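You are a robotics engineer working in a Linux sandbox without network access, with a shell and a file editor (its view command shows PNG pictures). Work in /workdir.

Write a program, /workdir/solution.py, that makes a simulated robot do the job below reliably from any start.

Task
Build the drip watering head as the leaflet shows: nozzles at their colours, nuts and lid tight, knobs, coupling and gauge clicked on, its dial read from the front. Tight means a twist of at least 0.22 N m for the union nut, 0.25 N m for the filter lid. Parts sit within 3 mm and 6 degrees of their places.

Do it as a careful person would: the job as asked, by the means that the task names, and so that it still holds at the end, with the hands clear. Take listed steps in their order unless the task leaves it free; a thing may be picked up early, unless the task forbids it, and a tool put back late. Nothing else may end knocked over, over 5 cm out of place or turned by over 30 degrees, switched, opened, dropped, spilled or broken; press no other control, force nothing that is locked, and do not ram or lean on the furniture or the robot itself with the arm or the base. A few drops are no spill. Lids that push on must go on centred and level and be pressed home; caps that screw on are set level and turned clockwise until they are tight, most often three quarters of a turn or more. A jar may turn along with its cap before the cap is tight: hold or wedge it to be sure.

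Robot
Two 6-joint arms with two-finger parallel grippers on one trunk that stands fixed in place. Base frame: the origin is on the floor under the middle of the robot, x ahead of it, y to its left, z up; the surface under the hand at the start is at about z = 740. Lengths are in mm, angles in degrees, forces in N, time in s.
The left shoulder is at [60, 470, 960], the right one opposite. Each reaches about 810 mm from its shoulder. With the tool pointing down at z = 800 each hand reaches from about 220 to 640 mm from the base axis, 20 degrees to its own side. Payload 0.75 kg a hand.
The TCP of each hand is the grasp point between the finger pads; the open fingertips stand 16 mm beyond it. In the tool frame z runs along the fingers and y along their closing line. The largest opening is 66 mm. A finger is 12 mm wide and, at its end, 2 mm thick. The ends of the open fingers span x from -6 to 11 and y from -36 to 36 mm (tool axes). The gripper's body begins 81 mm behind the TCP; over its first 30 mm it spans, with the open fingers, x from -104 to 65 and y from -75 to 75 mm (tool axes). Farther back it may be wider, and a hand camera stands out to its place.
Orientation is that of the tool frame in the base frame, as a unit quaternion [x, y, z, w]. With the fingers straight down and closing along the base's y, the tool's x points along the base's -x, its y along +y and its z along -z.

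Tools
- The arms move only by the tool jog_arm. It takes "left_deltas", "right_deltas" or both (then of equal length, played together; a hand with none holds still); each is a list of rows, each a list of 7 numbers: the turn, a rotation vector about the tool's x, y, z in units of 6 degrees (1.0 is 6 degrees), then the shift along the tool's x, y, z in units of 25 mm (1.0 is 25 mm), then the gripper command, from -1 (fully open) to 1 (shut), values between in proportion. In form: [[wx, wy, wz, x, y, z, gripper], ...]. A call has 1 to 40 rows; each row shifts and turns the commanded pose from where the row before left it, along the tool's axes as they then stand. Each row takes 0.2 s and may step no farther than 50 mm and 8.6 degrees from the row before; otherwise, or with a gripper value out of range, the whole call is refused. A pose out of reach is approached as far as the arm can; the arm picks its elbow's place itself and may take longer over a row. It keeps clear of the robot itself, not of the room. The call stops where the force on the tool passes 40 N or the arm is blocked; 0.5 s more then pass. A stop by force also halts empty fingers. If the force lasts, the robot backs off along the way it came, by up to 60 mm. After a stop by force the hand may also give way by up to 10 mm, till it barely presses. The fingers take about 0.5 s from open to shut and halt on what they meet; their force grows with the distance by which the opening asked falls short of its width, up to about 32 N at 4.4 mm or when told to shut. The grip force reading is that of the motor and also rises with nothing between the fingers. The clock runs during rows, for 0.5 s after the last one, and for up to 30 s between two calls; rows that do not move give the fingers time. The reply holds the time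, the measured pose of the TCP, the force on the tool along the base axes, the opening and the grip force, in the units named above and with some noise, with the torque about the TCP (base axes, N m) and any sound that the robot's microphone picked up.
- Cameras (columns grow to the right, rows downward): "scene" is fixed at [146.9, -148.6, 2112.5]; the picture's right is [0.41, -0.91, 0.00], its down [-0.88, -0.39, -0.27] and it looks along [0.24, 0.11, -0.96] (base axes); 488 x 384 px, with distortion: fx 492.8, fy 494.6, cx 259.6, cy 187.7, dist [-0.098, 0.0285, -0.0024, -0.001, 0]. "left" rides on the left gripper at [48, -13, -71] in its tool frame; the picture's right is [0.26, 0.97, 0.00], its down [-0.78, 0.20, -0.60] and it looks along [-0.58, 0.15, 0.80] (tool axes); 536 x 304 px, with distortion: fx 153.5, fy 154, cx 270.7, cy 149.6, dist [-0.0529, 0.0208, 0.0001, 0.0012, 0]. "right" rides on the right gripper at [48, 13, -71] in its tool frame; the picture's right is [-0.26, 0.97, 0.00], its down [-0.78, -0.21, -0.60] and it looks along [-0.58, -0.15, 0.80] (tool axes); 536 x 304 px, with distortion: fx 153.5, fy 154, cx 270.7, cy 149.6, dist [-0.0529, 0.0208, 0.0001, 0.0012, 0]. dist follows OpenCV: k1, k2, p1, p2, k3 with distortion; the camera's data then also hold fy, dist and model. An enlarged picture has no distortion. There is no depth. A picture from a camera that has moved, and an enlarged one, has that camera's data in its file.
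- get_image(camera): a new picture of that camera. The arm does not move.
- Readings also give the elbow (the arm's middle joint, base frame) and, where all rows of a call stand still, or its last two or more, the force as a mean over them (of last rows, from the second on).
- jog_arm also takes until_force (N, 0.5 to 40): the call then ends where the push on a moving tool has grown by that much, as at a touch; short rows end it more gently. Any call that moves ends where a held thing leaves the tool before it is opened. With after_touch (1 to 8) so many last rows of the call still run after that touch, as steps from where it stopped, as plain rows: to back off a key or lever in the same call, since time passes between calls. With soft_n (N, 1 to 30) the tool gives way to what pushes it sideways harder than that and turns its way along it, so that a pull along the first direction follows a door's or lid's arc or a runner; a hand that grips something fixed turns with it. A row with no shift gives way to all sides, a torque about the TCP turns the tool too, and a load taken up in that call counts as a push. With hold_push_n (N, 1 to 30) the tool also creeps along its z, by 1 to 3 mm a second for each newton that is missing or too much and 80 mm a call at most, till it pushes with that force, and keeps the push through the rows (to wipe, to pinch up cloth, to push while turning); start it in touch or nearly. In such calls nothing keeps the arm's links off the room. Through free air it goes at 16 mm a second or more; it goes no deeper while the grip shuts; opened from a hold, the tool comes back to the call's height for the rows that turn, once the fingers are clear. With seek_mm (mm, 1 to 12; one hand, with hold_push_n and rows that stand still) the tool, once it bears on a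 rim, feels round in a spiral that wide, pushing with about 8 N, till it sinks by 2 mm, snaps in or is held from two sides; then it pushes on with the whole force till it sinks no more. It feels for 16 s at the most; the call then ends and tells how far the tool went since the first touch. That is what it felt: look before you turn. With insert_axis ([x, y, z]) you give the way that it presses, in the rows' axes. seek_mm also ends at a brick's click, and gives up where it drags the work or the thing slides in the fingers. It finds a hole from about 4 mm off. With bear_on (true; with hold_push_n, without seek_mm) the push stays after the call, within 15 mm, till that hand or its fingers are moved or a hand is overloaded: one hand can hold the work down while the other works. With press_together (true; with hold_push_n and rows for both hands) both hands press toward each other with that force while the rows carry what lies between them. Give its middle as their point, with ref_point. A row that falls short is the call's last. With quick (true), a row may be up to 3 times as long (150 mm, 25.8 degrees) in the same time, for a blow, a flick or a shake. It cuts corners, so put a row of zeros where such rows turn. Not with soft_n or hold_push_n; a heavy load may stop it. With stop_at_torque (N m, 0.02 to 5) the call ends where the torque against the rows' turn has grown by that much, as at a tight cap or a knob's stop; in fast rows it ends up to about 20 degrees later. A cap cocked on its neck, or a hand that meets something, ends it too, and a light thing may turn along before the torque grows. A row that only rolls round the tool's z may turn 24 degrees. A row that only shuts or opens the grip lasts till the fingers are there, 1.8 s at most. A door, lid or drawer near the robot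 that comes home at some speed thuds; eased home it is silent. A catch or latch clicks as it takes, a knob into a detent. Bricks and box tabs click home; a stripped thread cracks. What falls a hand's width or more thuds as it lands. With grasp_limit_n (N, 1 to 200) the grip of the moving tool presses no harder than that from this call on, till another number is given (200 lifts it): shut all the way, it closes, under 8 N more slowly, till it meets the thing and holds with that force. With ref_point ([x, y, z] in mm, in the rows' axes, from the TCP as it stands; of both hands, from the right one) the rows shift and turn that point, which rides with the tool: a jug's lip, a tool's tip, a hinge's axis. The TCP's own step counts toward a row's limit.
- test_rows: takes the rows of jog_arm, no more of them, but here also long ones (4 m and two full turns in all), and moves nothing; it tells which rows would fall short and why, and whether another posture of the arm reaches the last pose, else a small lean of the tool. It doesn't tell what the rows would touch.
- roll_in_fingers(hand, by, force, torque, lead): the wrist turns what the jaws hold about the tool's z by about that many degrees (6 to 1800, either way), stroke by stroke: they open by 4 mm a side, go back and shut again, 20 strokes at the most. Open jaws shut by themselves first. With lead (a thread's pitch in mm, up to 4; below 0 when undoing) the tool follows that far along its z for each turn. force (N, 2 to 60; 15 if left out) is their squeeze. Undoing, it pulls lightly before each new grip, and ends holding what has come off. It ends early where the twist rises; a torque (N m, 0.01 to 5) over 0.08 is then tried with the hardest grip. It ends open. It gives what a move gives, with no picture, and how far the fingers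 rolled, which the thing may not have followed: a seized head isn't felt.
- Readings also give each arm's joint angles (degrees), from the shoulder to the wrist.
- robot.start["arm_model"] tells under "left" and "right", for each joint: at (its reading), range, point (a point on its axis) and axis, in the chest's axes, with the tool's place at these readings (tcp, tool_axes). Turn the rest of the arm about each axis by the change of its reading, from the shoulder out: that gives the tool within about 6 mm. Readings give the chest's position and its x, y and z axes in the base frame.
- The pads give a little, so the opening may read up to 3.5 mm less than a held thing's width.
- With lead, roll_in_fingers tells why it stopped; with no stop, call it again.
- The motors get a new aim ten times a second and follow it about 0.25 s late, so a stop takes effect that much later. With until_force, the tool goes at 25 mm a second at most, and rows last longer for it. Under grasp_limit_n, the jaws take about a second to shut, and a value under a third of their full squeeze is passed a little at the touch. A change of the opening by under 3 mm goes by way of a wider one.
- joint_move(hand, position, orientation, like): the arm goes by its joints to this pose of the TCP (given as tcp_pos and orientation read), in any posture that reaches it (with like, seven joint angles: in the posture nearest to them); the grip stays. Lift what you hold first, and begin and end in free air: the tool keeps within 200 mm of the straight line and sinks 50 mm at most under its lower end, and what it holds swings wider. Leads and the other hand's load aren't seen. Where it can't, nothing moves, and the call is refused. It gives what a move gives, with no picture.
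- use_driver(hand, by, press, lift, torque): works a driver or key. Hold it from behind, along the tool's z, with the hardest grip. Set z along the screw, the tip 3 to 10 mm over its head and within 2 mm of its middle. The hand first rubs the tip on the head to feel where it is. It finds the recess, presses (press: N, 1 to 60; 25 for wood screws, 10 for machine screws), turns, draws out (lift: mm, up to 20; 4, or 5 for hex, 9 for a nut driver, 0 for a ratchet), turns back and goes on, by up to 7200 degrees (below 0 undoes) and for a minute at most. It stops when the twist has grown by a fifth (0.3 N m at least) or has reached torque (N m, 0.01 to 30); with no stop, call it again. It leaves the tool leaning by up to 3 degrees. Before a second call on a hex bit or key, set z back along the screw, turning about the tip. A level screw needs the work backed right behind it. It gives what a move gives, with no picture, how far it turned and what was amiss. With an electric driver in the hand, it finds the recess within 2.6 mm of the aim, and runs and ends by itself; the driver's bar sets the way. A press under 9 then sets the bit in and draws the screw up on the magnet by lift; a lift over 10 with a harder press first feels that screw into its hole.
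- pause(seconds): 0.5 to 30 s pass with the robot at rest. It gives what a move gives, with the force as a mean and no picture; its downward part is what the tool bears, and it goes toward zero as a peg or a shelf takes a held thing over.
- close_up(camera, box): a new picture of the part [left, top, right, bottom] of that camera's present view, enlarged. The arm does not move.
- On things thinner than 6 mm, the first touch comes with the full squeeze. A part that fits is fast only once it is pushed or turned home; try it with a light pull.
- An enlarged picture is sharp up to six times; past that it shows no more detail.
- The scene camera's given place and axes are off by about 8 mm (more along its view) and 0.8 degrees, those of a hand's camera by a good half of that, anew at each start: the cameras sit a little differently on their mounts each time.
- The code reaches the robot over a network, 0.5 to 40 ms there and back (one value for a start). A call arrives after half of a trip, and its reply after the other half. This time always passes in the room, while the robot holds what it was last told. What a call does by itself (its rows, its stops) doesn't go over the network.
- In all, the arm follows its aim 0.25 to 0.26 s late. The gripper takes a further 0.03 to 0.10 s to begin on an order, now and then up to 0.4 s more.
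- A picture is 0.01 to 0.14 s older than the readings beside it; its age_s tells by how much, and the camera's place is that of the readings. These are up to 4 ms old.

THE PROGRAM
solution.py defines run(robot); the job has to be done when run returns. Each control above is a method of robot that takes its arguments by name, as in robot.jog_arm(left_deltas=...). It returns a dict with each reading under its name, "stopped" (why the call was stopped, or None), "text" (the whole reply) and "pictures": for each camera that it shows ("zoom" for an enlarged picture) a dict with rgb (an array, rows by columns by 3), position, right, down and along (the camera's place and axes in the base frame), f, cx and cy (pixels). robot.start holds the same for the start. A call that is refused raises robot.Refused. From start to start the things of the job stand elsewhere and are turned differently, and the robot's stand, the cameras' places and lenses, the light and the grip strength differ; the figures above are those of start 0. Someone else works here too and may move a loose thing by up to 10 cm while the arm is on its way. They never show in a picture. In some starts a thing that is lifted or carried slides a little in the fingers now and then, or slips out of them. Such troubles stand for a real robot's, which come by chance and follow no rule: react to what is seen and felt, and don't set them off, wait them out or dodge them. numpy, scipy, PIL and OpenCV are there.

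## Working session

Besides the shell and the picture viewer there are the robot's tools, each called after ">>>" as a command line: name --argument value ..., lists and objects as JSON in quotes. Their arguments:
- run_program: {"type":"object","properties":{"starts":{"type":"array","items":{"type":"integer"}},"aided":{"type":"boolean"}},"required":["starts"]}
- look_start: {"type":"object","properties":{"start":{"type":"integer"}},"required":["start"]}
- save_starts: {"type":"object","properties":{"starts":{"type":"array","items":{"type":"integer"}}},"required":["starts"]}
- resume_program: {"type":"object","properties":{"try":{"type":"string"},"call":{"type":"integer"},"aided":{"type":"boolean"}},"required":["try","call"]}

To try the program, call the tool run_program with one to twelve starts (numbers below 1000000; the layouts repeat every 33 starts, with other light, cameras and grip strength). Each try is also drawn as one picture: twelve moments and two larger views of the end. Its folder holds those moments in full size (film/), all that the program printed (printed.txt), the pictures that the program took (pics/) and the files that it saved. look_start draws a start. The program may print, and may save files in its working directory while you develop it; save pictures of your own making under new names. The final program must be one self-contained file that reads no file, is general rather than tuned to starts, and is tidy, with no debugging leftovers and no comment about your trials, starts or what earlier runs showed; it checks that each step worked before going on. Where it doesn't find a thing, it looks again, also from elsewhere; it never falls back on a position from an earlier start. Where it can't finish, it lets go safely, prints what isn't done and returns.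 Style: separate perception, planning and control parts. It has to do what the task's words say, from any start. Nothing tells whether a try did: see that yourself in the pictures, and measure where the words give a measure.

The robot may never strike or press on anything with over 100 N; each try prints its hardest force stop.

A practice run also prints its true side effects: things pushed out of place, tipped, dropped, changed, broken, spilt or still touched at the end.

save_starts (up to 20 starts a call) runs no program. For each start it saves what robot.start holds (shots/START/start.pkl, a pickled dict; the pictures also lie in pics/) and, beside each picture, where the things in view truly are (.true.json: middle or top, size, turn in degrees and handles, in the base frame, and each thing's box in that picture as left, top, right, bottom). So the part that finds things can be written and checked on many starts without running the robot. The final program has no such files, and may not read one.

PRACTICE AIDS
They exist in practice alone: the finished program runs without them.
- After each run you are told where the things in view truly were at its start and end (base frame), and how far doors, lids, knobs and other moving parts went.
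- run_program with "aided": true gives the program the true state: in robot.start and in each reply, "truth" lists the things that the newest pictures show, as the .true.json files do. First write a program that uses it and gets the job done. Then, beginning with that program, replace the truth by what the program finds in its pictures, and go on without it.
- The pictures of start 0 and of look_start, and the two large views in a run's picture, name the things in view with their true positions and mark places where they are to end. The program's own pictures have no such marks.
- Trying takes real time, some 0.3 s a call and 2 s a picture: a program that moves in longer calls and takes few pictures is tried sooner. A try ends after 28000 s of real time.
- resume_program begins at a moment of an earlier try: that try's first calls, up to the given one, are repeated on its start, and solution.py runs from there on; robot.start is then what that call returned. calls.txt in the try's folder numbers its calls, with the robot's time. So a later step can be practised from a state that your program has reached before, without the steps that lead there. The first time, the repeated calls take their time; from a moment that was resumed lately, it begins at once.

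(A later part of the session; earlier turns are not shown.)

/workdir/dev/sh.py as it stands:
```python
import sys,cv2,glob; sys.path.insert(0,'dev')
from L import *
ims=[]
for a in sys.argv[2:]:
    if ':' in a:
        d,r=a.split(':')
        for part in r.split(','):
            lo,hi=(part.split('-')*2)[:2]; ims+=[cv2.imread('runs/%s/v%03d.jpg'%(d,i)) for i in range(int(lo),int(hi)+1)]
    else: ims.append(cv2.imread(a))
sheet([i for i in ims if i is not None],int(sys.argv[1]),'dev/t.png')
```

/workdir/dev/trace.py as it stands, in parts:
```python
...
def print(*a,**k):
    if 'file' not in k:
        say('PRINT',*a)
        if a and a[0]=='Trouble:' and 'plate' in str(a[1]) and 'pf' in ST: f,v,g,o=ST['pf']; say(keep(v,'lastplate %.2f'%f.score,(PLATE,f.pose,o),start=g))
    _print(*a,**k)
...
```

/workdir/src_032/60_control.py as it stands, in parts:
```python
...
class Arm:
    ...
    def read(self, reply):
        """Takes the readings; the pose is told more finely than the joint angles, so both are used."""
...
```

View /workdir/dev/t.png

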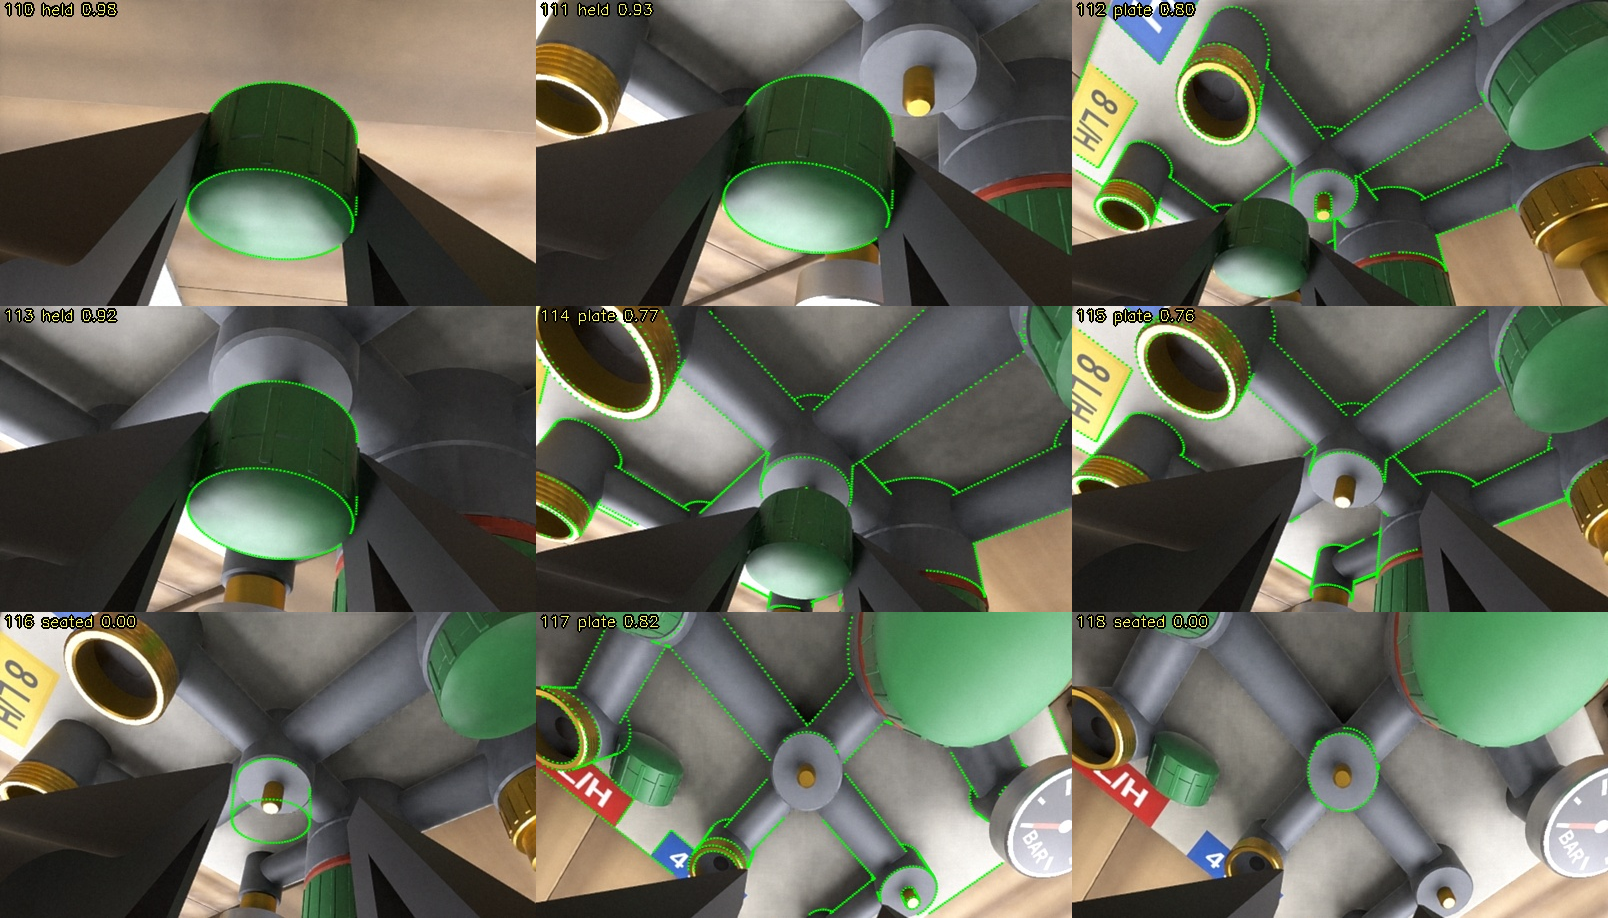

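```bash
cd /workdir; for s in 107 157 162; do echo "#### $s"; grep -n -B7 -A22 "left the tool\|slipped" runs/032_start$s/log.txt | grep -v "roll \|  plate 0.[6-9]" | cut -c1-260; done
```

```text
#### 107
100- 330.9  approach filter gasket [ 450. -370.  756.] right pitch 0 cost 0.0 to [379. -56. 821.]
101- 335.0   part filter gasket 0.73 at [ 447.6 -369.   757.5] tilt 1 d [-2.8  0.7  3.2] v54
102- 337.1   part filter gasket 0.78 at [ 448.3 -368.6  758.2] tilt 1 d [0.7 0.4 0.7] v55
103- 340.8   sunk [-0.7  0.9 -0.8  0.1  0.2 -0. ]
104- 345.9   part filter gasket 0.65 at [ 448.2 -366.6  758.4] tilt 1 d [0.4 0.1 0.2] v56
105- 353.9   sunk [-0.3  0.2 -0.3  0.1  0.3  0.2]
106- 355.3   closed 2.7 11.6
107: 357.8    ! jog_arm stopped in row 5 (right hand): the held thing left the tool; the commanded pose is now the measured one []
108: 357.8 PRINT Trouble: stopped in row 5 (right hand): the held thing left the tool; the commanded pose is now the measured one
109- 357.8 RECOVER call 221 
110- 357.8    right [ 445. -339.  790.] 0.0 v57
111- 368.3 find_plate 0.89 671 [315. -58. 740.] v58
113- 371.9   SEATED True True 0.93 87 [ 1.8  0.7  2.6  0.8 -1.7]  v60
114- 371.9 ===== filter gasket 0 call 231 real 414
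115- 376.0 find_parts ['gasket 0.89 [ 446 -368  758]', 'lid 1.00 [ 530 -277  764]', 'coupling 0.73 [ 537 -371  773]'] v61
116- 376.0  approach filter gasket [ 446. -368.  758.] right pitch 0 cost 0.2 to [379. -56. 821.]
117- 379.4   part filter gasket 0.72 at [ 446.7 -366.6  758.5] tilt 1 d [1.1 1.5 1.8] v62
118- 381.5   part filter gasket 0.64 at [ 447.4 -366.3  758.3] tilt 0 d [ 0.7  0.4 -0.2] v63
119- 385.0   sunk [ 0.  -0.6 -0.7  0.  -0.1  0.1]
120- 390.7   part filter gasket 0.67 at [ 449.1 -369.5  758.5] tilt 0 d [ 1.2 -1.3  0.2] v64
121- 399.1   sunk [ 0.6 -0.1 -1.3  0.1 -0.2  0.1]
122- 400.6   closed 2.7 10.6
123- 403.7   held 0.98 157 change [-1.2 -0.2  0.3 -1.  -0.9  0. ] gap 2.7 v65
124- 403.7  insert 0
125- 409.2   held 0.93 160 change [-0.1  0.   0.1  0.1  0.2 -0. ] gap 2.7 v66
127- 411.2   held 0.95 160 change [ 0.   0.  -0.1 -0.  -0.  -0. ] gap 2.7 v68
129- 415.8   sunk [ 0.3 -0.6 -1.6 -0.3  0.  -0.3]
130- 421.4   settle [-1.   0.9  2.5 -0.3 -0.9  2.6]
#### 157
286- 920.7 ===== rubber seal -78.0 call 615 real 1095
287- 920.7  approach rubber seal [435. 264. 753.] left pitch 10 cost 0.7 to [393. -18. 799.]
288- 923.8   part rubber seal 0.90 at [432.6 265.3 754.1] tilt 0 d [-2.   1.5  3.8] v181
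289- 925.7   part rubber seal 0.97 at [432.6 265.3 753.4] tilt 0 d [-0.  -0.  -0.7] v182
290- 930.4   settle [ 0.8  0.7 -3.5  0.2  0.3 -0.1]
291- 931.8   sunk [-1.   1.8  0.4  0.1  0.4  0.1]
292- 933.9   closed 17.8 4.8
293: 936.2    ! jog_arm stopped in row 4 (left hand): the held thing left the tool; the commanded pose is now the measured one []
294: 936.2 PRINT Trouble: stopped in row 4 (left hand): the held thing left the tool; the commanded pose is now the measured one
295- 936.2 RECOVER call 628 
296- 936.2    left [435. 267. 785.] 4.2 v183
297- 946.5 find_plate 0.77 428 [324.  49. 740.] v184
298- 946.5 ===== rubber seal -78.0 call 636 real 1118
299- 946.5  approach rubber seal [437. 334. 750.] left pitch 10 cost 1.8 to [394. -19. 799.]
300- 952.6   part rubber seal 0.83 at [432.  335.3 752.8] tilt 0 d [-5.7  1.   5. ] v185
301- 952.6  approach rubber seal [432. 335. 755.] left pitch 10 cost 0.6 to [394. -19. 799.]
302- 958.8   part rubber seal 0.84 at [431.7 335.3 754.5] tilt 0 d [-0.2  0.   1.7] v186
303- 960.9   part rubber seal 0.98 at [431.8 335.8 753.5] tilt 0 d [ 0.   0.5 -1. ] v187
304- 967.2   sunk [-0.9 -0.6 -1.6  0.1  0.2 -0.2]
305- 969.3   closed 18.2 6.6
306- 972.5   held 0.98 143 change [ 0.4 -0.   0.8  0.1  0.  -0. ] gap 18.2 v188
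307- 972.5  insert -78.0
308- 977.8   held 0.94 143 change [ 0.1 -0.  -0.  -0.   0.   0. ] gap 18.2 v189
310- 979.7   held 0.98 143 change [ 0.  -0.  -0.1 -0.   0.   0. ] gap 18.2 v191
312- 985.0   sunk [-0.9  0.4  0.   0.1  0.1 -0.1]
313- 990.6   lower True 59.1(1.6,-0.9) 56.1(-0.8,-0.6) end [-0.2 -0.2 56.9] tilt 0.3
315- 994.1   SEATED True True 0.00 0 [0. 0. 0. 0. 0.] [1. 0.] v194
316- 994.1 ===== rubber seal 0.0 call 673 real 1166
#### 162
259- 792.4  approach rubber seal [443. 263. 750.] left pitch 10 cost 1.6 to [252. 134. 799.]
260- 802.7   part rubber seal 0.79 at [440.4 262.  756.7] tilt 0 d [-3.5 -0.6  9.5] v128
261- 802.7  approach rubber seal [440. 262. 759.] left pitch 0 cost 0.0 to [252. 134. 799.]
262- 808.7   part rubber seal 0.84 at [440.  263.4 757. ] tilt 0 d [-0.3  1.4  0.3] v129
263- 810.8   part rubber seal 0.94 at [439.9 263.1 754.9] tilt 0 d [-0.1 -0.3 -2.1] v130
264- 815.5   settle [ 1.1  0.5 -4.   0.1 -0.   0.6]
265- 818.5   sunk [-0.1  0.5  0.5 -0.   0.   0.3]
266: 820.8    ! jog_arm stopped in row 1 (left hand): the held thing left the tool; the commanded pose is now the measured one []
267: 820.8 PRINT Trouble: stopped in row 1 (left hand): the held thing left the tool; the commanded pose is now the measured one
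268- 820.8 RECOVER call 560 
269- 820.8    left [444. 262. 776.] 0.0 v131
270- 831.3 find_plate 0.81 437 [315.  58. 740.] v132
271- 831.3 ===== rubber seal -78.0 call 568 real 1048
272- 831.3  approach rubber seal [440. 263. 757.] left pitch 0 cost 0.0 to [254. 134. 799.]
273- 835.6   part rubber seal 0.79 at [440.7 263.7 756.6] tilt 0 d [0.7 0.6 1.7] v133
274- 837.6   part rubber seal 0.95 at [440.5 263.5 755.3] tilt 0 d [-0.2 -0.2 -1.4] v134
275- 842.4   settle [-1.2  0.5 -3.1  0.4  0.  -0.2]
276- 845.0   sunk [ 1.4 -0.3  0.2 -0.4 -0.2  0.1]
277- 847.7   closed 17.8 6.9
278- 850.8   held 0.94 141 change [-0.4  0.1 -0.8  0.2 -1.6  0. ] gap 17.8 v135
279- 850.8  insert -78.0
280: 854.3    ! jog_arm stopped in row 15 (left hand): the held thing left the tool; the commanded pose is now the measured one []
281: 854.3 PRINT Trouble: stopped in row 15 (left hand): the held thing left the tool; the commanded pose is now the measured one
282- 854.3 RECOVER call 584 
283- 854.3    left [286. 143. 855.] 3.7 v136
284- 863.3 find_plate 0.81 477 [315.  58. 740.] v137
285- 863.3 ===== rubber seal -78.0 call 592 real 1077
286- 863.3  approach rubber seal [443. 334. 751.] left pitch 5 cost 1.4 to [254. 134. 799.]
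287- 869.7   part rubber seal 0.87 at [440.8 332.7 754.7] tilt 0 d [-2.5 -1.6  5.6] v138
288- 869.7  approach rubber seal [441. 333. 757.] left pitch 0 cost 0.0 to [254. 134. 799.]
289- 875.9   part rubber seal 0.82 at [439.9 333.4 756.6] tilt 0 d [-0.9  0.7  1.9] v139
290- 877.9   part rubber seal 0.93 at [440.3 333.1 754.7] tilt 0 d [ 0.4 -0.4 -1.9] v140
291- 883.7   sunk [ 0.6  0.1  0.  -0.1 -0.2  0.2]
292- 885.6   closed 18.5 4.9
293- 888.8   held 0.92 146 change [-0.6 -0.  -1.1  2.2 -1.2 -0. ] gap 18.5 v141
294- 888.8  insert -78.0
295- 893.2   held 0.94 144 change [ 0. -0.  0.  0.  0.  0.] gap 18.5 v142
297- 895.3   held 0.94 145 change [ 0.1 -0.  -0.2  0.1 -0.  -0. ] gap 18.5 v144
299- 903.3   sunk [-0.5 -0.7 -0.5 -0.1  0.1 -0. ]
300- 906.6   lower True 58.1(0.8,-0.9) 55.6(0.4,-0.7) end [-0.2  0.1 55.2] tilt 0.3
302- 910.4   SEATED True True 0.00 0 [0. 0. 0. 0. 0.] [1. 0.] v147
303- 910.4 ===== rubber seal 0.0 call 628 real 1127
```

```bash
cd /workdir; sed -n '/===== rubber seal 0.0 call 628/,$p' runs/032_start162/log.txt | grep -v "roll \|  plate 0.[6-9]" | cut -c1-260 | head -90; grep -n -B14 -A12 "40\b.*N\|force" runs/032_start162/log.txt | grep -v "roll \|  plate 0.[6-9]" | cut -c1-300 | head -60
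```

```text
 910.4 ===== rubber seal 0.0 call 628 real 1127
 910.4  approach rubber seal [443. 406. 751.] left pitch 0 cost 0.2 to [254.  56. 799.]
 914.5   part rubber seal 0.87 at [440.1 402.9 755. ] tilt 0 d [-2.8 -3.1  6.8] v148
 914.5  approach rubber seal [440. 403. 758.] left pitch 0 cost 0.0 to [254.  56. 799.]
 916.7   part rubber seal 0.83 at [440.  403.2 755.9] tilt 0 d [-0.1  0.2  0.9] v149
 918.7   part rubber seal 0.97 at [440.1 403.3 754.4] tilt 0 d [ 0.1  0.1 -1.5] v150
 921.5   sunk [-0.1 -1.1 -0.1  0.1  0.  -0.1]
 923.4   closed 18.3 4.9
 926.5   held 0.93 138 change [ 0.4  0.2 -0.3 -2.  -2.1 -0. ] gap 17.8 v151
 926.5  insert 0.0
 933.0   held 0.91 136 change [ 0.1 -0.  -0.1 -0.   0.  -0. ] gap 17.8 v152
 935.1   held 0.95 136 change [ 0.1 -0.  -0.3 -0.  -0.2  0. ] gap 17.8 v154
 937.6   sunk [-0.1  0.4 -0.4  0.2  0.1  0.4]
 938.5   lower True 55.4(-0.3,0.2) end [-0.2  0.3 55.4] tilt 0.2
 942.3   SEATED True True 0.00 0 [0. 0. 0. 0. 0.] [1. 0.] v157
 942.3 ===== rubber seal 78.0 call 653 real 1164
 945.5 find_parts ['seal 0.76 [268 201 748]'] v158
 945.5  approach rubber seal [268. 201. 748.] left pitch 25 cost 4.5 to [335. 240. 739.]
 952.0   part rubber seal 0.88 at [266.2 199.9 739.1] tilt 0 d [-2.  -1.3 -6.6] v159
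 952.0  approach rubber seal [266. 200. 742.] left pitch 0 cost 0.1 to [256. -22. 799.]
 955.8   part rubber seal 0.79 at [266.3 199.8 739.2] tilt 0 d [ 0.1 -0.2  0.1] v160
 957.8   part rubber seal 0.92 at [266.4 200.  739.6] tilt 0 d [0.1 0.2 0.4] v161
 960.4   sunk [ 0.2 -1.4 -0.8 -0.3  0.  -0.2]
 962.5   closed 18.5 8.0
 965.7   held 0.91 154 change [-0.2 -0.2 -2.2  8.8 -0.9 -0.1] gap 18.5 v162
 965.7  insert 78.0
 969.7   held 0.93 154 change [ 0.1 -0.   0.   0.2  0.1  0. ] gap 18.3 v163
 971.7   held 0.92 154 change [ 0.   0.  -0.1  0.1  0.1  0. ] gap 18.3 v165
 976.8   sunk [-0.4 -0.5 -0.  -0.1  0.1 -0.1]
 982.5   lower True 59.3(0.6,-0.3) end [ 0.7 -0.2 59.1] tilt 0.8
 986.3   SEATED True True 0.64 77 [-4.3  5.2 22.5 -5.7 -5. ] [1. 0.] v168
 986.3 ===== red nozzle -78.0 call 688 real 1218
 986.3  approach red nozzle [503. 335. 772.] left pitch 0 cost 0.0 to [252. 134. 795.]
 991.4   part red nozzle 0.97 at [505.9 333.6 744.8] tilt 0 d [ 2.6 -1.4 -4.4] v169
 993.5   part red nozzle 0.93 at [505.9 333.5 746.5] tilt 1 d [-0.  -0.1  1.8] v170
 998.7   sunk [-1.3 -0.9  0.1 -0.   0.1 -0.4]
1000.0   closed 11.7 20.2
1003.1   held 0.83 65 change [ 0.3  0.4 -2.2 -0.9 -1.4 -0. ] gap 11.7 v171
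1003.1  insert -78.0
1008.2   held 0.91 65 change [ 0.   0.1  0.  -0.1  0.1 -0. ] gap 11.7 v172
1010.4   held 0.86 66 change [-0.  -0.1  0.   0.1  0.   0. ] gap 11.7 v174
1017.1   settle [-0.8 -0.6 -2.4 -0.2  0.4 -0.2]
1022.5   lower True 56.8(-0.7,1.0) 53.1(0.3,0.5) 51.1(0.5,0.6) 50.8(1.0,0.6) 51.0(1.1,0.5)F3/3
1026.7   SEATED True True 0.81 54 [ 0.6 -0.2  0.8 -1.6 -1.8]  v177
1026.7 ===== blue nozzle 0.0 call 722 real 1262
1026.7  approach blue nozzle [510. 268. 764.] left pitch 0 cost 0.0 to [253.  57. 795.]
1030.8   part blue nozzle 0.93 at [505.6 263.6 745.6] tilt 1 d [-4.2 -4.4  4.8] v178
1032.7   part blue nozzle 0.92 at [505.8 263.6 746.9] tilt 1 d [0.2 0.  1.3] v179
1040.2   sunk [-0.6 -0.8 -1.8  0.   0.  -0.1]
1041.8   closed 11.7 19.8
1044.9   held 0.84 67 change [-0.1  0.4 -0.9 -0.8 -0.8 -0. ] gap 11.7 v180
1044.9  insert 0.0
1050.6   held 0.78 68 change [ 0.3 -0.1  2.   0.1 -0.2  0. ] gap 11.7 v181
1052.5   held 0.81 70 change [ 0.  -0.1 -0.1  0.2 -0.   0. ] gap 11.7 v183
1060.2   lower True 55.3(0.3,-0.4) 51.4(1.3,-0.1) 51.4(1.3,-0.1) 51.3(1.4,-0.1)F3/5
1064.4   SEATED True True 0.84 50 [ 0.2 -0.4  1.4 -1.1 -1.2]  v186
1064.4 ===== yellow nozzle 78.0 call 753 real 1310
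1064.4  approach yellow nozzle [507. 406. 766.] left pitch 0 cost 0.0 to [256. -21. 795.]
1069.3   part yellow nozzle 0.91 at [505.1 403.7 745.4] tilt 1 d [-2.4 -2.1  2. ] v187
1071.1   part yellow nozzle 0.93 at [504.9 403.9 746.5] tilt 1 d [-0.1  0.2  1.2] v188
1072.2   settle [-0.3  0.8 -1.3 -0.3 -0.6 -0.2]
1075.9   sunk [ 0.4 -1.6  0.1 -0.   0.1 -0.3]
1077.2   closed 11.7 18.3
1080.4   held 0.87 71 change [-0.4 -0.2 -2.   0.5 -1.5  0. ] gap 11.7 v189
1080.4  insert 78.0
1087.7   held 0.86 70 change [-0.   0.1  0.1 -0.3  0.  -0. ] gap 11.7 v190
1089.8   held 0.85 71 change [ 0.1 -0.  -0.1 -0.   0.  -0. ] gap 11.7 v192
1100.6   lower True 56.2(-0.2,0.2) 55.3(1.1,-0.2) 51.4(-0.1,0.1) 51.4(0.7,0.3) 51.3(0.8,0.2)F3/9
1104.8   SEATED True True 0.74 34 [ 1.1 -0.1  0.2 -1.7 -2.2]  v195
1104.8 ===== union nut -78.0 call 784 real 1364
1104.8  approach union nut [568. 280. 757.] left pitch 0 cost 0.0 to [252. 135. 798.]
1109.9   part union nut 0.93 at [566.3 280.2 748.5] tilt 0 d [-2.   0.2 -0.8] v196
1111.9   part union nut 0.97 at [566.1 280.  748. ] tilt 0 d [-0.2 -0.2 -0.5] v197
1117.0   sunk [-1.5  0.3 -0.3  0.2  0.4 -0.1]
1118.4   closed 35.0 33.4
1121.5   held 0.99 160 change [ 0.8  0.   0.3 -0.1  0.2 -0. ] gap 35.0 v198
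1121.5  insert -78.0
1127.0   held 0.90 156 change [-0.   0.  -0.  -0.  -0.1  0. ] gap 35.0 v199
1129.2   held 0.94 156 change [-0.  -0.   0.1  0.1 -0.   0. ] gap 35.0 v201
1135.9   settle [ 0.7 -0.9 -0.5 -0.2  0.1  0.3]
1146.3   lower True 91.4(-1.3,1.0) 82.2(0.2,0.8) 73.0(0.5,0.7) 62.7(0.5,0.4) 57.5(-0.0,1.2) 53.8(-0.6,-0.0) 53.8(-0.5,0.1) 53.8(-0.5,0.1)F3/5
1150.3   SEATED True True 0.94 72 [-0.2  0.4 -0.3  0.3 -1.1]  v204
1150.3  screw
1163.0   settle [-0.2 -1.2 -3.1 -0.5 -0.3 -0.3]
1166.5   sunk [ 1.3 -0.5  0.5 -0.2 -0.3  0.1]
1170.2   settle [-0.2  0.9  0.   0.5  0.1  0.2]
1171.6   closed 34.3 33.2
1190.6   settle [ 0.8 -0.1  1.2  0.1 -0.3 -0.1]
1191.5   closed 34.1 32.7
1207.9   settle [ 0.2  2.   2.   0.7 -0.2 -0.1]
150- 497.2   SEATED True True 0.86 110 [-0.7  0.8  0.1  0.2 -0.4]  v75
151- 497.2 ===== hose coupling -78 call 313 real 587
152- 497.2  approach hose coupling [ 547. -265.  774.] right pitch 30 cost 8.7 to [377. 138. 789.]
153- 506.4   part hose coupling 0.83 at [ 547.9 -262.2  744.6] tilt 0 d [ 1.1  3.  -3.4] v76
154- 508.4   part hose coupling 0.79 at [ 547.6 -261.7  744.8] tilt 0 d [-0.3  0.4  0.2] v77
155- 512.1   sunk [-0.3  0.9 -1.  -0.  -0.2  0.2]
156- 513.1   closed 23.5 33.1
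157- 516.2   held 0.82 171 change [-1.1  0.4  1.5 -1.  -0.7  0.6] gap 23.5 v78
158- 516.2  insert -78
159- 523.1   held 0.88 171 change [ 0.1 -0.  -0.   0.  -0.  -0. ] gap 23.5 v79
161- 525.3   held 0.81 170 change [ 0.   0.   0.  -0.1  0.1  0. ] gap 23.5 v81
163: 544.5    ! jog_arm stopped in row 3 (right hand): the force on the tool passed its limit at 40 N (the readings are from after the stop); the commanded pose is now the measured one []
164- 544.5   lower True 67.7(0.0,-0.6) 62.8(-1.6,-0.4) 61.9(-0.5,-0.2) 58.6(0.3,0.5) 58.4(0.3,0.5) 57.9(0.2,0.4)F3/10 54.9(-1.7,0.7)F6/21 52.6(-1.7,0.8)F3/9 50.8(-1.0,0.8)F3/16 50.8(-0.9,0.8)F3/24 50.3(-0.9,0.8)F6/22 50.2(-1.4,0.9)F9/15 49.2(-2.1,0.8)F12/14 49.2(-2.4,0.8)F12/12 49.0(-2.6,0.9)F15/19 
166- 548.9   SEATED True True 0.80 145 [ 0.2  0.2  2.6  1.8 -1. ]  v84
167- 548.9  PRESS None
169- 564.4   settle [-3.6 -4.1 -2.2 -0.8 -1.1 -0.8]
170- 571.5   sunk [ 9.   1.  12.1 -0.8 -1.   0.1]
171- 579.5  pressed False 94.5(-1.0,8.5)F0/26 94.5(-0.9,8.6)F0/24 94.4(-0.9,8.6)F0/24 94.4(-0.9,8.7)F0/23 93.6(-0.0,9.7)F0/33 93.5(-0.1,9.9)F3/35
173- 579.5   SEATED True True 0.90 128 [-0.8  0.3  6.   0.8 -1.4]  v87
174- 579.5  PRESS None
```

```bash
cd /workdir; sed -n 160,200p runs/032_start162/log.txt | cut -c1-700; python3 dev/sh.py 3 032_start162:81-92
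```

```text
 523.1   plate 0.97 804 d [-1.8  0.3  1.3  0.1  0.3  0.4] fresh v80
 525.3   held 0.81 170 change [ 0.   0.   0.  -0.1  0.1  0. ] gap 23.5 v81
 525.3   plate 0.98 891 d [-0.4  0.4 -0.   0.2  0.3  0.2]  v82
 544.5    ! jog_arm stopped in row 3 (right hand): the force on the tool passed its limit at 40 N (the readings are from after the stop); the commanded pose is now the measured one []
 544.5   lower True 67.7(0.0,-0.6) 62.8(-1.6,-0.4) 61.9(-0.5,-0.2) 58.6(0.3,0.5) 58.4(0.3,0.5) 57.9(0.2,0.4)F3/10 54.9(-1.7,0.7)F6/21 52.6(-1.7,0.8)F3/9 50.8(-1.0,0.8)F3/16 50.8(-0.9,0.8)F3/24 50.3(-0.9,0.8)F6/22 50.2(-1.4,0.9)F9/15 49.2(-2.1,0.8)F12/14 49.2(-2.4,0.8)F12/12 49.0(-2.6,0.9)F15/19 48.9(-2.7,0.9)F18/19
 548.9   plate 0.95 356 d [-0.7  0.1  1.4 -0.4 -0.2 -0.1]  v83
 548.9   SEATED True True 0.80 145 [ 0.2  0.2  2.6  1.8 -1. ]  v84
 548.9  PRESS None
 557.9   plate 0.81 385 d [ 0.1  0.9 -0.2  0.1  0.5 -0.6] fresh v85
 564.4   settle [-3.6 -4.1 -2.2 -0.8 -1.1 -0.8]
 571.5   sunk [ 9.   1.  12.1 -0.8 -1.   0.1]
 579.5  pressed False 94.5(-1.0,8.5)F0/26 94.5(-0.9,8.6)F0/24 94.4(-0.9,8.6)F0/24 94.4(-0.9,8.7)F0/23 93.6(-0.0,9.7)F0/33 93.5(-0.1,9.9)F3/35
 579.5   plate 0.82 344 d [-0.2 -0.3 -0.3 -0.1  0.2  0.2]  v86
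 579.5   SEATED True True 0.90 128 [-0.8  0.3  6.   0.8 -1.4]  v87
 579.5  PRESS None
 581.6   plate 0.76 393 d [-0.6  0.1 -0.1  0.4  0.5 -0. ] fresh v88
 593.6   sunk [ 0.4 -1.5  1.  -0.2 -0.1  0. ]
 598.7    ! jog_arm  ['heard: snap']
 602.9  pressed True 84.5(0.9,0.3)F0/5 83.9(1.0,0.0)F0/11 83.8(1.2,0.0)F0/11 83.6(1.2,-0.0)F0/12 82.9(2.5,1.4)F0/13 82.4(2.9,1.7)F3/14 80.5(1.9,0.9)F6/15 78.6(1.3,0.2)F9/14
 602.9   plate 0.80 358 d [-1.4  0.9  0.4  0.3  0.6 -0.1]  v89
 602.9   SEATED True True 0.83 110 [-0.6  1.   0.4  1.1 -2. ]  v90
 602.9 ===== pressure gauge 78 call 391 real 737
 602.9  approach pressure gauge [ 633. -207.  760.] right pitch 20 cost 4.3 to [382. -18. 790.]
 610.6   part pressure gauge 0.84 at [ 631.6 -206.8  746.8] tilt 1 d [-1.8  0.6  2.7] v91
 610.6   dial -88 q 0.48
 610.6  approach pressure gauge [ 632. -207.  763.] right pitch 20 cost 2.0 to [382. -18. 790.]
 612.8   part pressure gauge 0.95 at [ 631.4 -206.9  746.8] tilt 1 d [-0.2 -0.2  0. ] v92
 612.8   dial -90 q 0.64
 614.6   part pressure gauge 0.96 at [ 631.4 -206.8  747.2] tilt 1 d [-0.1  0.1  0.4] v93
 614.6   dial -120 q 0.64
 618.6   settle [ 0.7 -0.2  1.6 -0.4  0.4  0.2]
 621.1   sunk [-1.4 -0.1 -3.2 -0.2  0.4  0. ]
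 622.5   closed 42.5 33.5
 625.6   held 0.81 251 change [ 0.1 -0.   0.2  0.1 -0.3 -0.1] gap 42.5 v94
 625.6   dial -120 q 0.53
 625.6  insert 78
 630.5   held 0.82 253 change [-0.   0.   0.1 -0.   0.1  0. ] gap 42.5 v95
 630.5   dial -121 q 0.49
 630.5   plate 0.81 393 d [-2.   1.   1.1  0.1  0.6  0.5] fresh v96
 632.6   held 0.80 255 change [ 0.   0.  -0.  -0.1 -0.   0. ] gap 42.5 v97
 632.6   dial -121 q 0.44
```

View /workdir/dev/t.png

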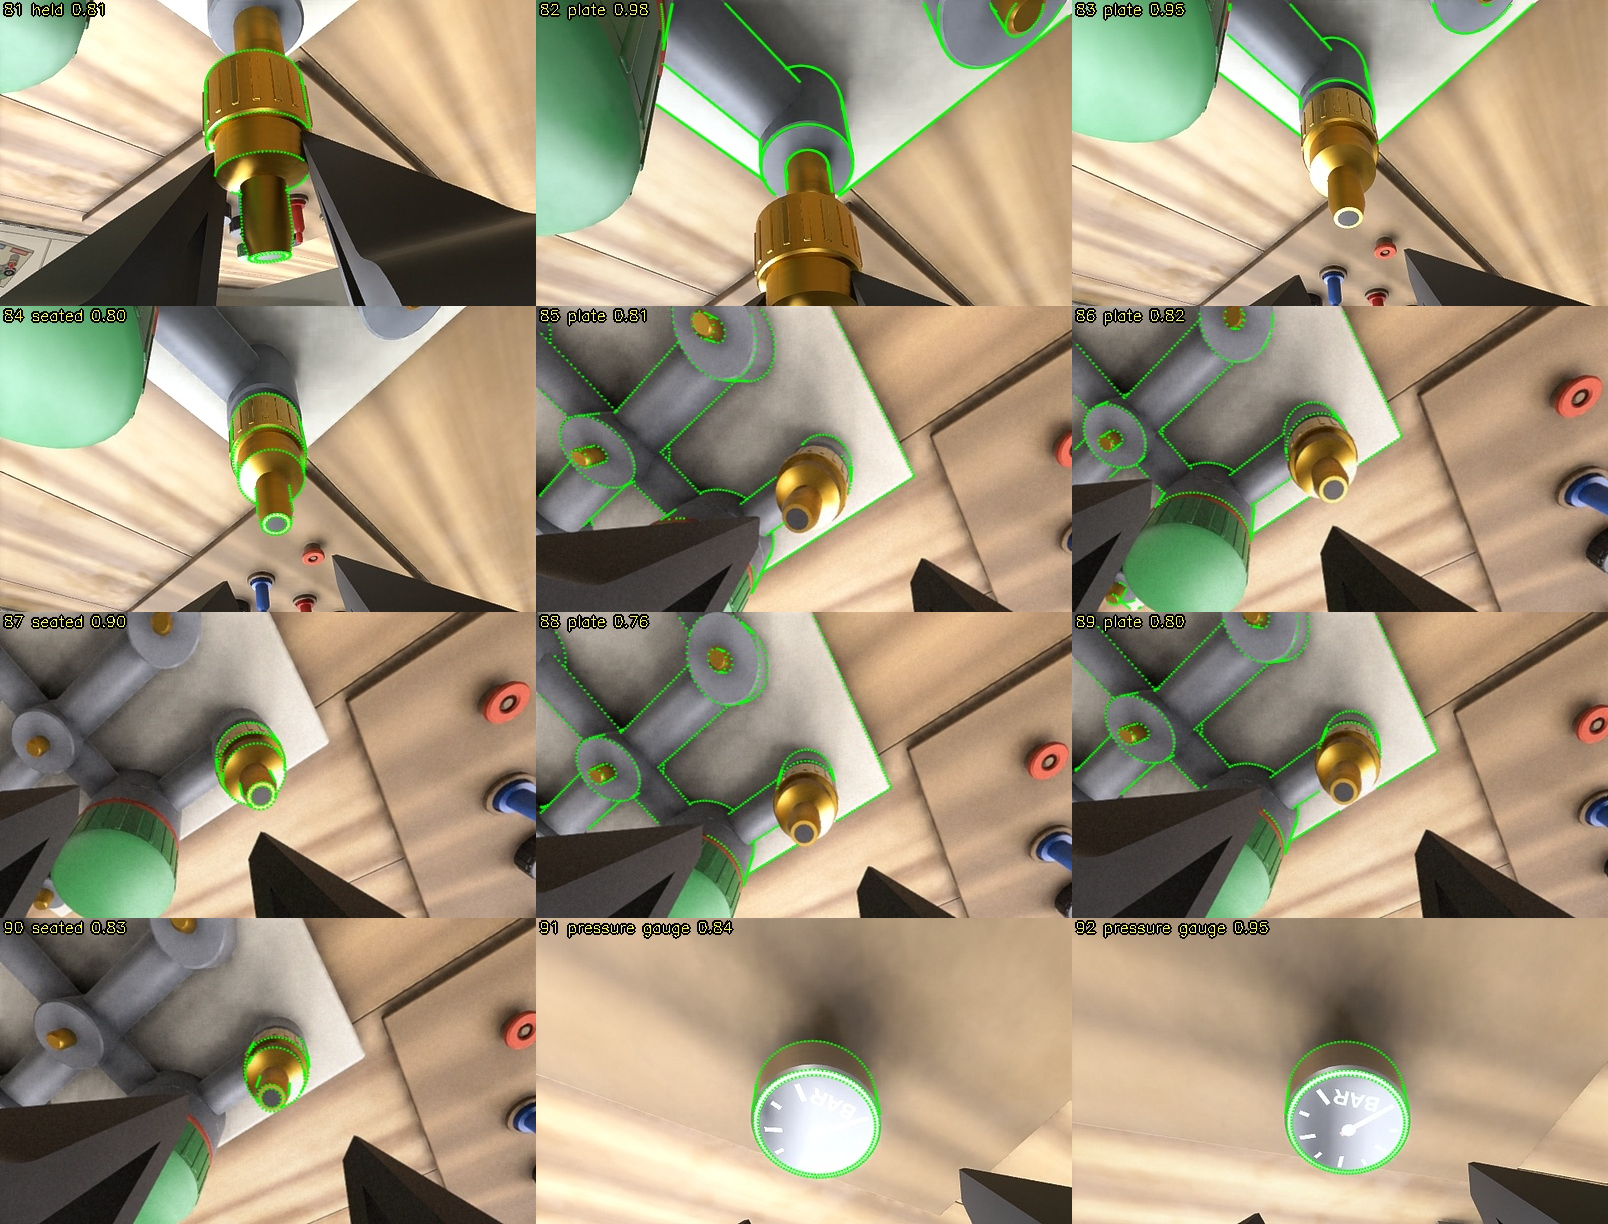

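```bash
cd /workdir; cat > dev/st1.py <<'E'
import re,sys,glob
for f in sorted(glob.glob('runs/03[012]*/log.txt')):
    L=open(f).read().split('\n'); 
    cur=None
    for i,l in enumerate(L):
        if 'approach rubber seal' in l or 'approach filter gasket' in l:
            if cur and len(cur)>2: print(*cur)
            cur=[f[5:17],l.split()[3]+' p'+l.split('pitch')[1].split()[0]]
        elif cur:
            if '=====' in l or 'approach' in l:
                if len(cur)>2: print(*cur)
                cur=None
            elif 'sunk' in l and not any(c.startswith('cl') for c in cur): 
                v=[float(x) for x in re.findall(r'-?\d+\.?\d*',l.split('sunk')[1])]; cur=cur[:2]+['sunk %4.1f %4.1f %4.1f'%tuple(v[:3])]
            elif 'closed' in l: cur.append('cl '+l.split('closed')[1])
            elif 'held' in l and 'change' in l and not any(c.startswith('ch') for c in cur): cur.append('ch'+l.split('change')[1].split(']')[0]+']')
            elif 'lower' in l: cur.append('end'+l.split('end')[-1] if 'end' in l else l.split('lower')[1][:40])
            elif 'SEATED' in l: cur.append('S'+''.join(w[0] for w in l.split()[2:4]))
            elif 'PRINT' in l: cur.append('!!'+l.split('Trouble:')[-1][:60])
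            elif 'PRESS' in l: cur.append('PRESS')
E
python3 dev/st1.py | grep "^032" | cut -c1-200
```

```text
032_start101 gasket p10 sunk  0.5  1.0 -0.2 cl  4.2 24.9 ch [-1.4  0.  -0.7  1.6  0.1 -0.3] end [ 0.5  0.2 78.9] tilt 0.2 STT
032_start101 seal p0 sunk -1.5 -0.0 -3.1 cl  18.2 3.5 ch [ 1.3  0.2  1.1 -0.9 -1.3  0. ] end [-0.  -0.3 55.9] tilt 0.5 STT
032_start101 seal p0 sunk -0.6  0.3 -1.1 cl  18.5 3.6 ch [-1.4  0.1 -1.6  2.6 -0.5  0. ] end [ 0.4  0.2 57.8] tilt 0.4 STT
032_start101 seal p0 sunk -1.4  0.2 -3.0 cl  18.5 4.5 ch [-0.4  0.1  0.3  1.2 -1.4  0. ] end [ 1.6 -0.2 57.4] tilt 0.5 STT
032_start107 gasket p0 sunk -0.3  0.2 -0.3 cl  2.7 11.6 !! stopped in row 5 (right hand): the held thing left the tool STT
032_start107 gasket p0 sunk  0.6 -0.1 -1.3 cl  2.7 10.6 ch [-1.2 -0.2  0.3 -1.  -0.9  0. ] end [ 0.3 -1.2 75.9] tilt 1.0 STT
032_start107 seal p0 sunk -0.2 -0.2 -1.0 cl  19.0 5.3 ch [-0.   0.  -1.5  0.4 -0.5 -0. ] end [-0.2 -0.3 55.8] tilt 0.3 STT
032_start107 seal p5 sunk  1.4 -1.3 -0.1 cl  19.0 6.7 ch [-1.  -0.1 -1.1  2.8 -0.6 -0.3] end [ 0.2  0.  56. ] tilt 0.9 STT
032_start107 seal p20 sunk -0.9 -0.3 -0.1 cl  17.9 5.7 ch [-2.1  0.  -1.6  0.8 -0.4 -0.3] end [ 0.1  0.5 58.3] tilt 0.3 STF PRESS STT
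032_start122 gasket p10 sunk  0.3  2.2  2.2 cl  0.0 17.2 cl  to 0 mm on the filter gasket STT
032_start122 gasket p10 sunk -0.3 -1.9 -0.2 cl  2.6 11.4 ch [ 0.7  0.4  1.3 -1.7  0.4  0.3] end [ 0.4  0.3 77.2] tilt 0.1 STT
032_start122 seal p0 sunk -1.6 -0.7 -0.5 cl  18.2 6.8 ch [ 1.4  0.1 -0.6 -0.4 -1.   0. ] end [-0.6  0.2 54.9] tilt 0.3 STT
032_start122 seal p0 sunk -1.4 -1.0 -1.8 cl  18.5 6.0 ch [ 0.4  0.1 -0.5  0.8  0.2  0. ] end [ 0.6 -0.3 56.5] tilt 0.8 STT
032_start122 seal p5 sunk -0.2 -0.4 -3.8 cl  18.2 6.7 ch [-0.3  0.1  0.   0.6 -1.1 -0.1] end [ 0.8 -0.2 58.2] tilt 1.2 STT
032_start135 gasket p10 sunk -0.1 -0.7  0.3 cl  4.6 11.4 ch [-0.2  0.1  0.1 -0.7 -1.3  0.1] end [ 0.5 -1.1 78. ] tilt 0.9 STT
032_start135 seal p0 sunk  0.1  1.2 -0.5 cl  18.1 8.2 ch [ 0.   0.  -1.5 -0.  -1.1  0. ] end [ 0.4  0.3 55.1] tilt 0.1 STT
032_start135 seal p0 sunk -0.6 -0.3 -0.6 cl  17.8 6.8 ch [ 1.   0.1 -1.1  2.2 -0.6  0. ] end [ 0.1  0.5 56.3] tilt 0.3 STT
032_start135 seal p0 sunk -2.8  0.3 -1.6 cl  18.1 7.6 ch [ 0.8  0.1  0.3 -0.4 -0.8 -0. ] end [-0.2  0.3 55.9] tilt 0.0 STT
032_start139 gasket p5 sunk -0.9 -0.7  0.2 cl  2.7 11.3 ch [ 0.8  0.4  2.6 -3.1  2.3  0.3] end [ 0.8  1.5 73.7] tilt 1.1 STF PRESS STF PRESS STF
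032_start139 seal p0 sunk -1.6  0.8 -3.4 cl  18.4 4.3 ch [ 1.3  0.1 -0.7  1.1 -0.9  0. ] end [ 0.4  0.2 59.1] tilt 0.7 STT
032_start139 seal p0 sunk -1.2  0.3 -0.9 cl  18.0 6.3 ch [ 0.7  0.1 -1.5 -4.2  0.3 -0. ] end [ 0.2 -0.  57. ] tilt 0.3 STT
032_start139 seal p0 sunk -2.2 -0.2 -1.3 cl  19.0 6.0 ch [ 0.6  0.2 -0.2 -1.1 -0.9 -0. ] end [ 0.2 -0.2 55.3] tilt 0.1 STT
032_start146 gasket p0 sunk  0.3 -1.2  1.1 cl  0.0 24.9 cl  to 0 mm on the filter gasket STT
032_start146 gasket p0 sunk  0.7 -0.6 -0.6 cl  3.2 10.4 ch [-0.9 -0.2  0.1 -1.8 -1.1 -0. ] end [-0.  -0.3 78. ] tilt 0.2 STF PRESS STT
032_start146 seal p0 sunk -1.7  0.9 -0.8 cl  18.3 5.2 ch [ 1.5  0.1 -1.2  0.9 -1.4  0. ] end [ 0.2  0.2 57.3] tilt 0.2 STT
032_start146 seal p0 sunk  0.2  0.4  0.1 cl  18.0 5.1 ch [ 0.9  0.1 -0.7  0.1 -0.8  0. ] end [-0.1  1.  55.5] tilt 1.2 STT
032_start146 seal p0 sunk -0.5 -0.4 -0.3 cl  17.7 6.7 ch [ 1.7  0.1 -0.1 -0.3 -0.2 -0. ] end [-0.2 -0.1 54.3] tilt 0.0 STT
032_start151 gasket p5 sunk  0.6  0.2  0.3 cl  2.9 11.3 ch [-0.  -1.2  5.  10.1 -1.2 -0.9] end [-0.5  0.2 76.7] tilt 0.6 STT
032_start157 gasket p0 sunk -0.4  0.4 -0.9 cl  4.5 9.9 ch [-0.  -0.  -0.7  3.  -1.1  0. ] end [ 0.1  0.3 77. ] tilt 0.9 STT
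032_start157 seal p10 sunk -1.0  1.8  0.4 cl  17.8 4.8 !! stopped in row 4 (left hand): the held thing left the tool;
032_start157 seal p10 sunk -0.9 -0.6 -1.6 cl  18.2 6.6 ch [ 0.4 -0.   0.8  0.1  0.  -0. ] end [-0.2 -0.2 56.9] tilt 0.3 STT
032_start157 seal p0 sunk  0.1  0.5 -0.8 cl  18.0 6.5 ch [-0.3  0.1 -0.1 -0.3 -0.3 -0. ] end [-0.2 -0.  55.5] tilt 0.4 STT
032_start157 seal p0 sunk -1.3 -0.8 -2.0 cl  19.0 6.7 ch [-0.2  0.1 -0.7 -0.  -1.4  0. ] end [ 0.2 -0.  56.7] tilt 0.2 STT
032_start162 gasket p15 sunk  2.1  0.7  0.2 cl  4.2 10.1 ch [-1.2  0.3 -0.2 -2.3  0.7  0.6] end [-0.6  0.4 78.6] tilt 0.5 STT
032_start162 seal p0 sunk -0.1  0.5  0.5 !! stopped in row 1 (left hand): the held thing left the tool;
032_start162 seal p0 sunk  1.4 -0.3  0.2 cl  17.8 6.9 ch [-0.4  0.1 -0.8  0.2 -1.6  0. ] !! stopped in row 15 (left hand): the held thing left the tool
032_start162 seal p0 sunk  0.6  0.1  0.0 cl  18.5 4.9 ch [-0.6 -0.  -1.1  2.2 -1.2 -0. ] end [-0.2  0.1 55.2] tilt 0.3 STT
032_start162 seal p0 sunk -0.1 -1.1 -0.1 cl  18.3 4.9 ch [ 0.4  0.2 -0.3 -2.  -2.1 -0. ] end [-0.2  0.3 55.4] tilt 0.2 STT
032_start162 seal p0 sunk  0.2 -1.4 -0.8 cl  18.5 8.0 ch [-0.2 -0.2 -2.2  8.8 -0.9 -0.1] end [ 0.7 -0.2 59.1] tilt 0.8 STT
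032_start166 gasket p5 sunk -0.5  1.0 -0.3 cl  4.2 11.7 ch [-0.7 -0.4  0.5  2.6  1.3 -0.2] end [ 0.4 -0.2 77.2] tilt 0.6 STT
032_start166 seal p0 sunk -1.1  1.2  0.0 cl  17.9 7.2 ch [ 0.9  0.2 -0.3 -1.2 -1.3 -0. ] end [ 0.2 -0.3 55.1] tilt 0.2 STT
032_start166 seal p0 sunk  1.6 -1.3 -1.5 cl  18.5 4.3 ch [-0.5 -0.  -1.3  6.6 -1.3 -0. ] end [ 0.2  0.1 58.9] tilt 1.1 STT
032_start166 seal p0 sunk -0.3 -0.1 -1.0 cl  18.4 6.6 ch [ 1.5  0.2 -0.8 -2.4 -1.2 -0. ] end [ 1.2  0.5 55.4] tilt 0.0 STT
```

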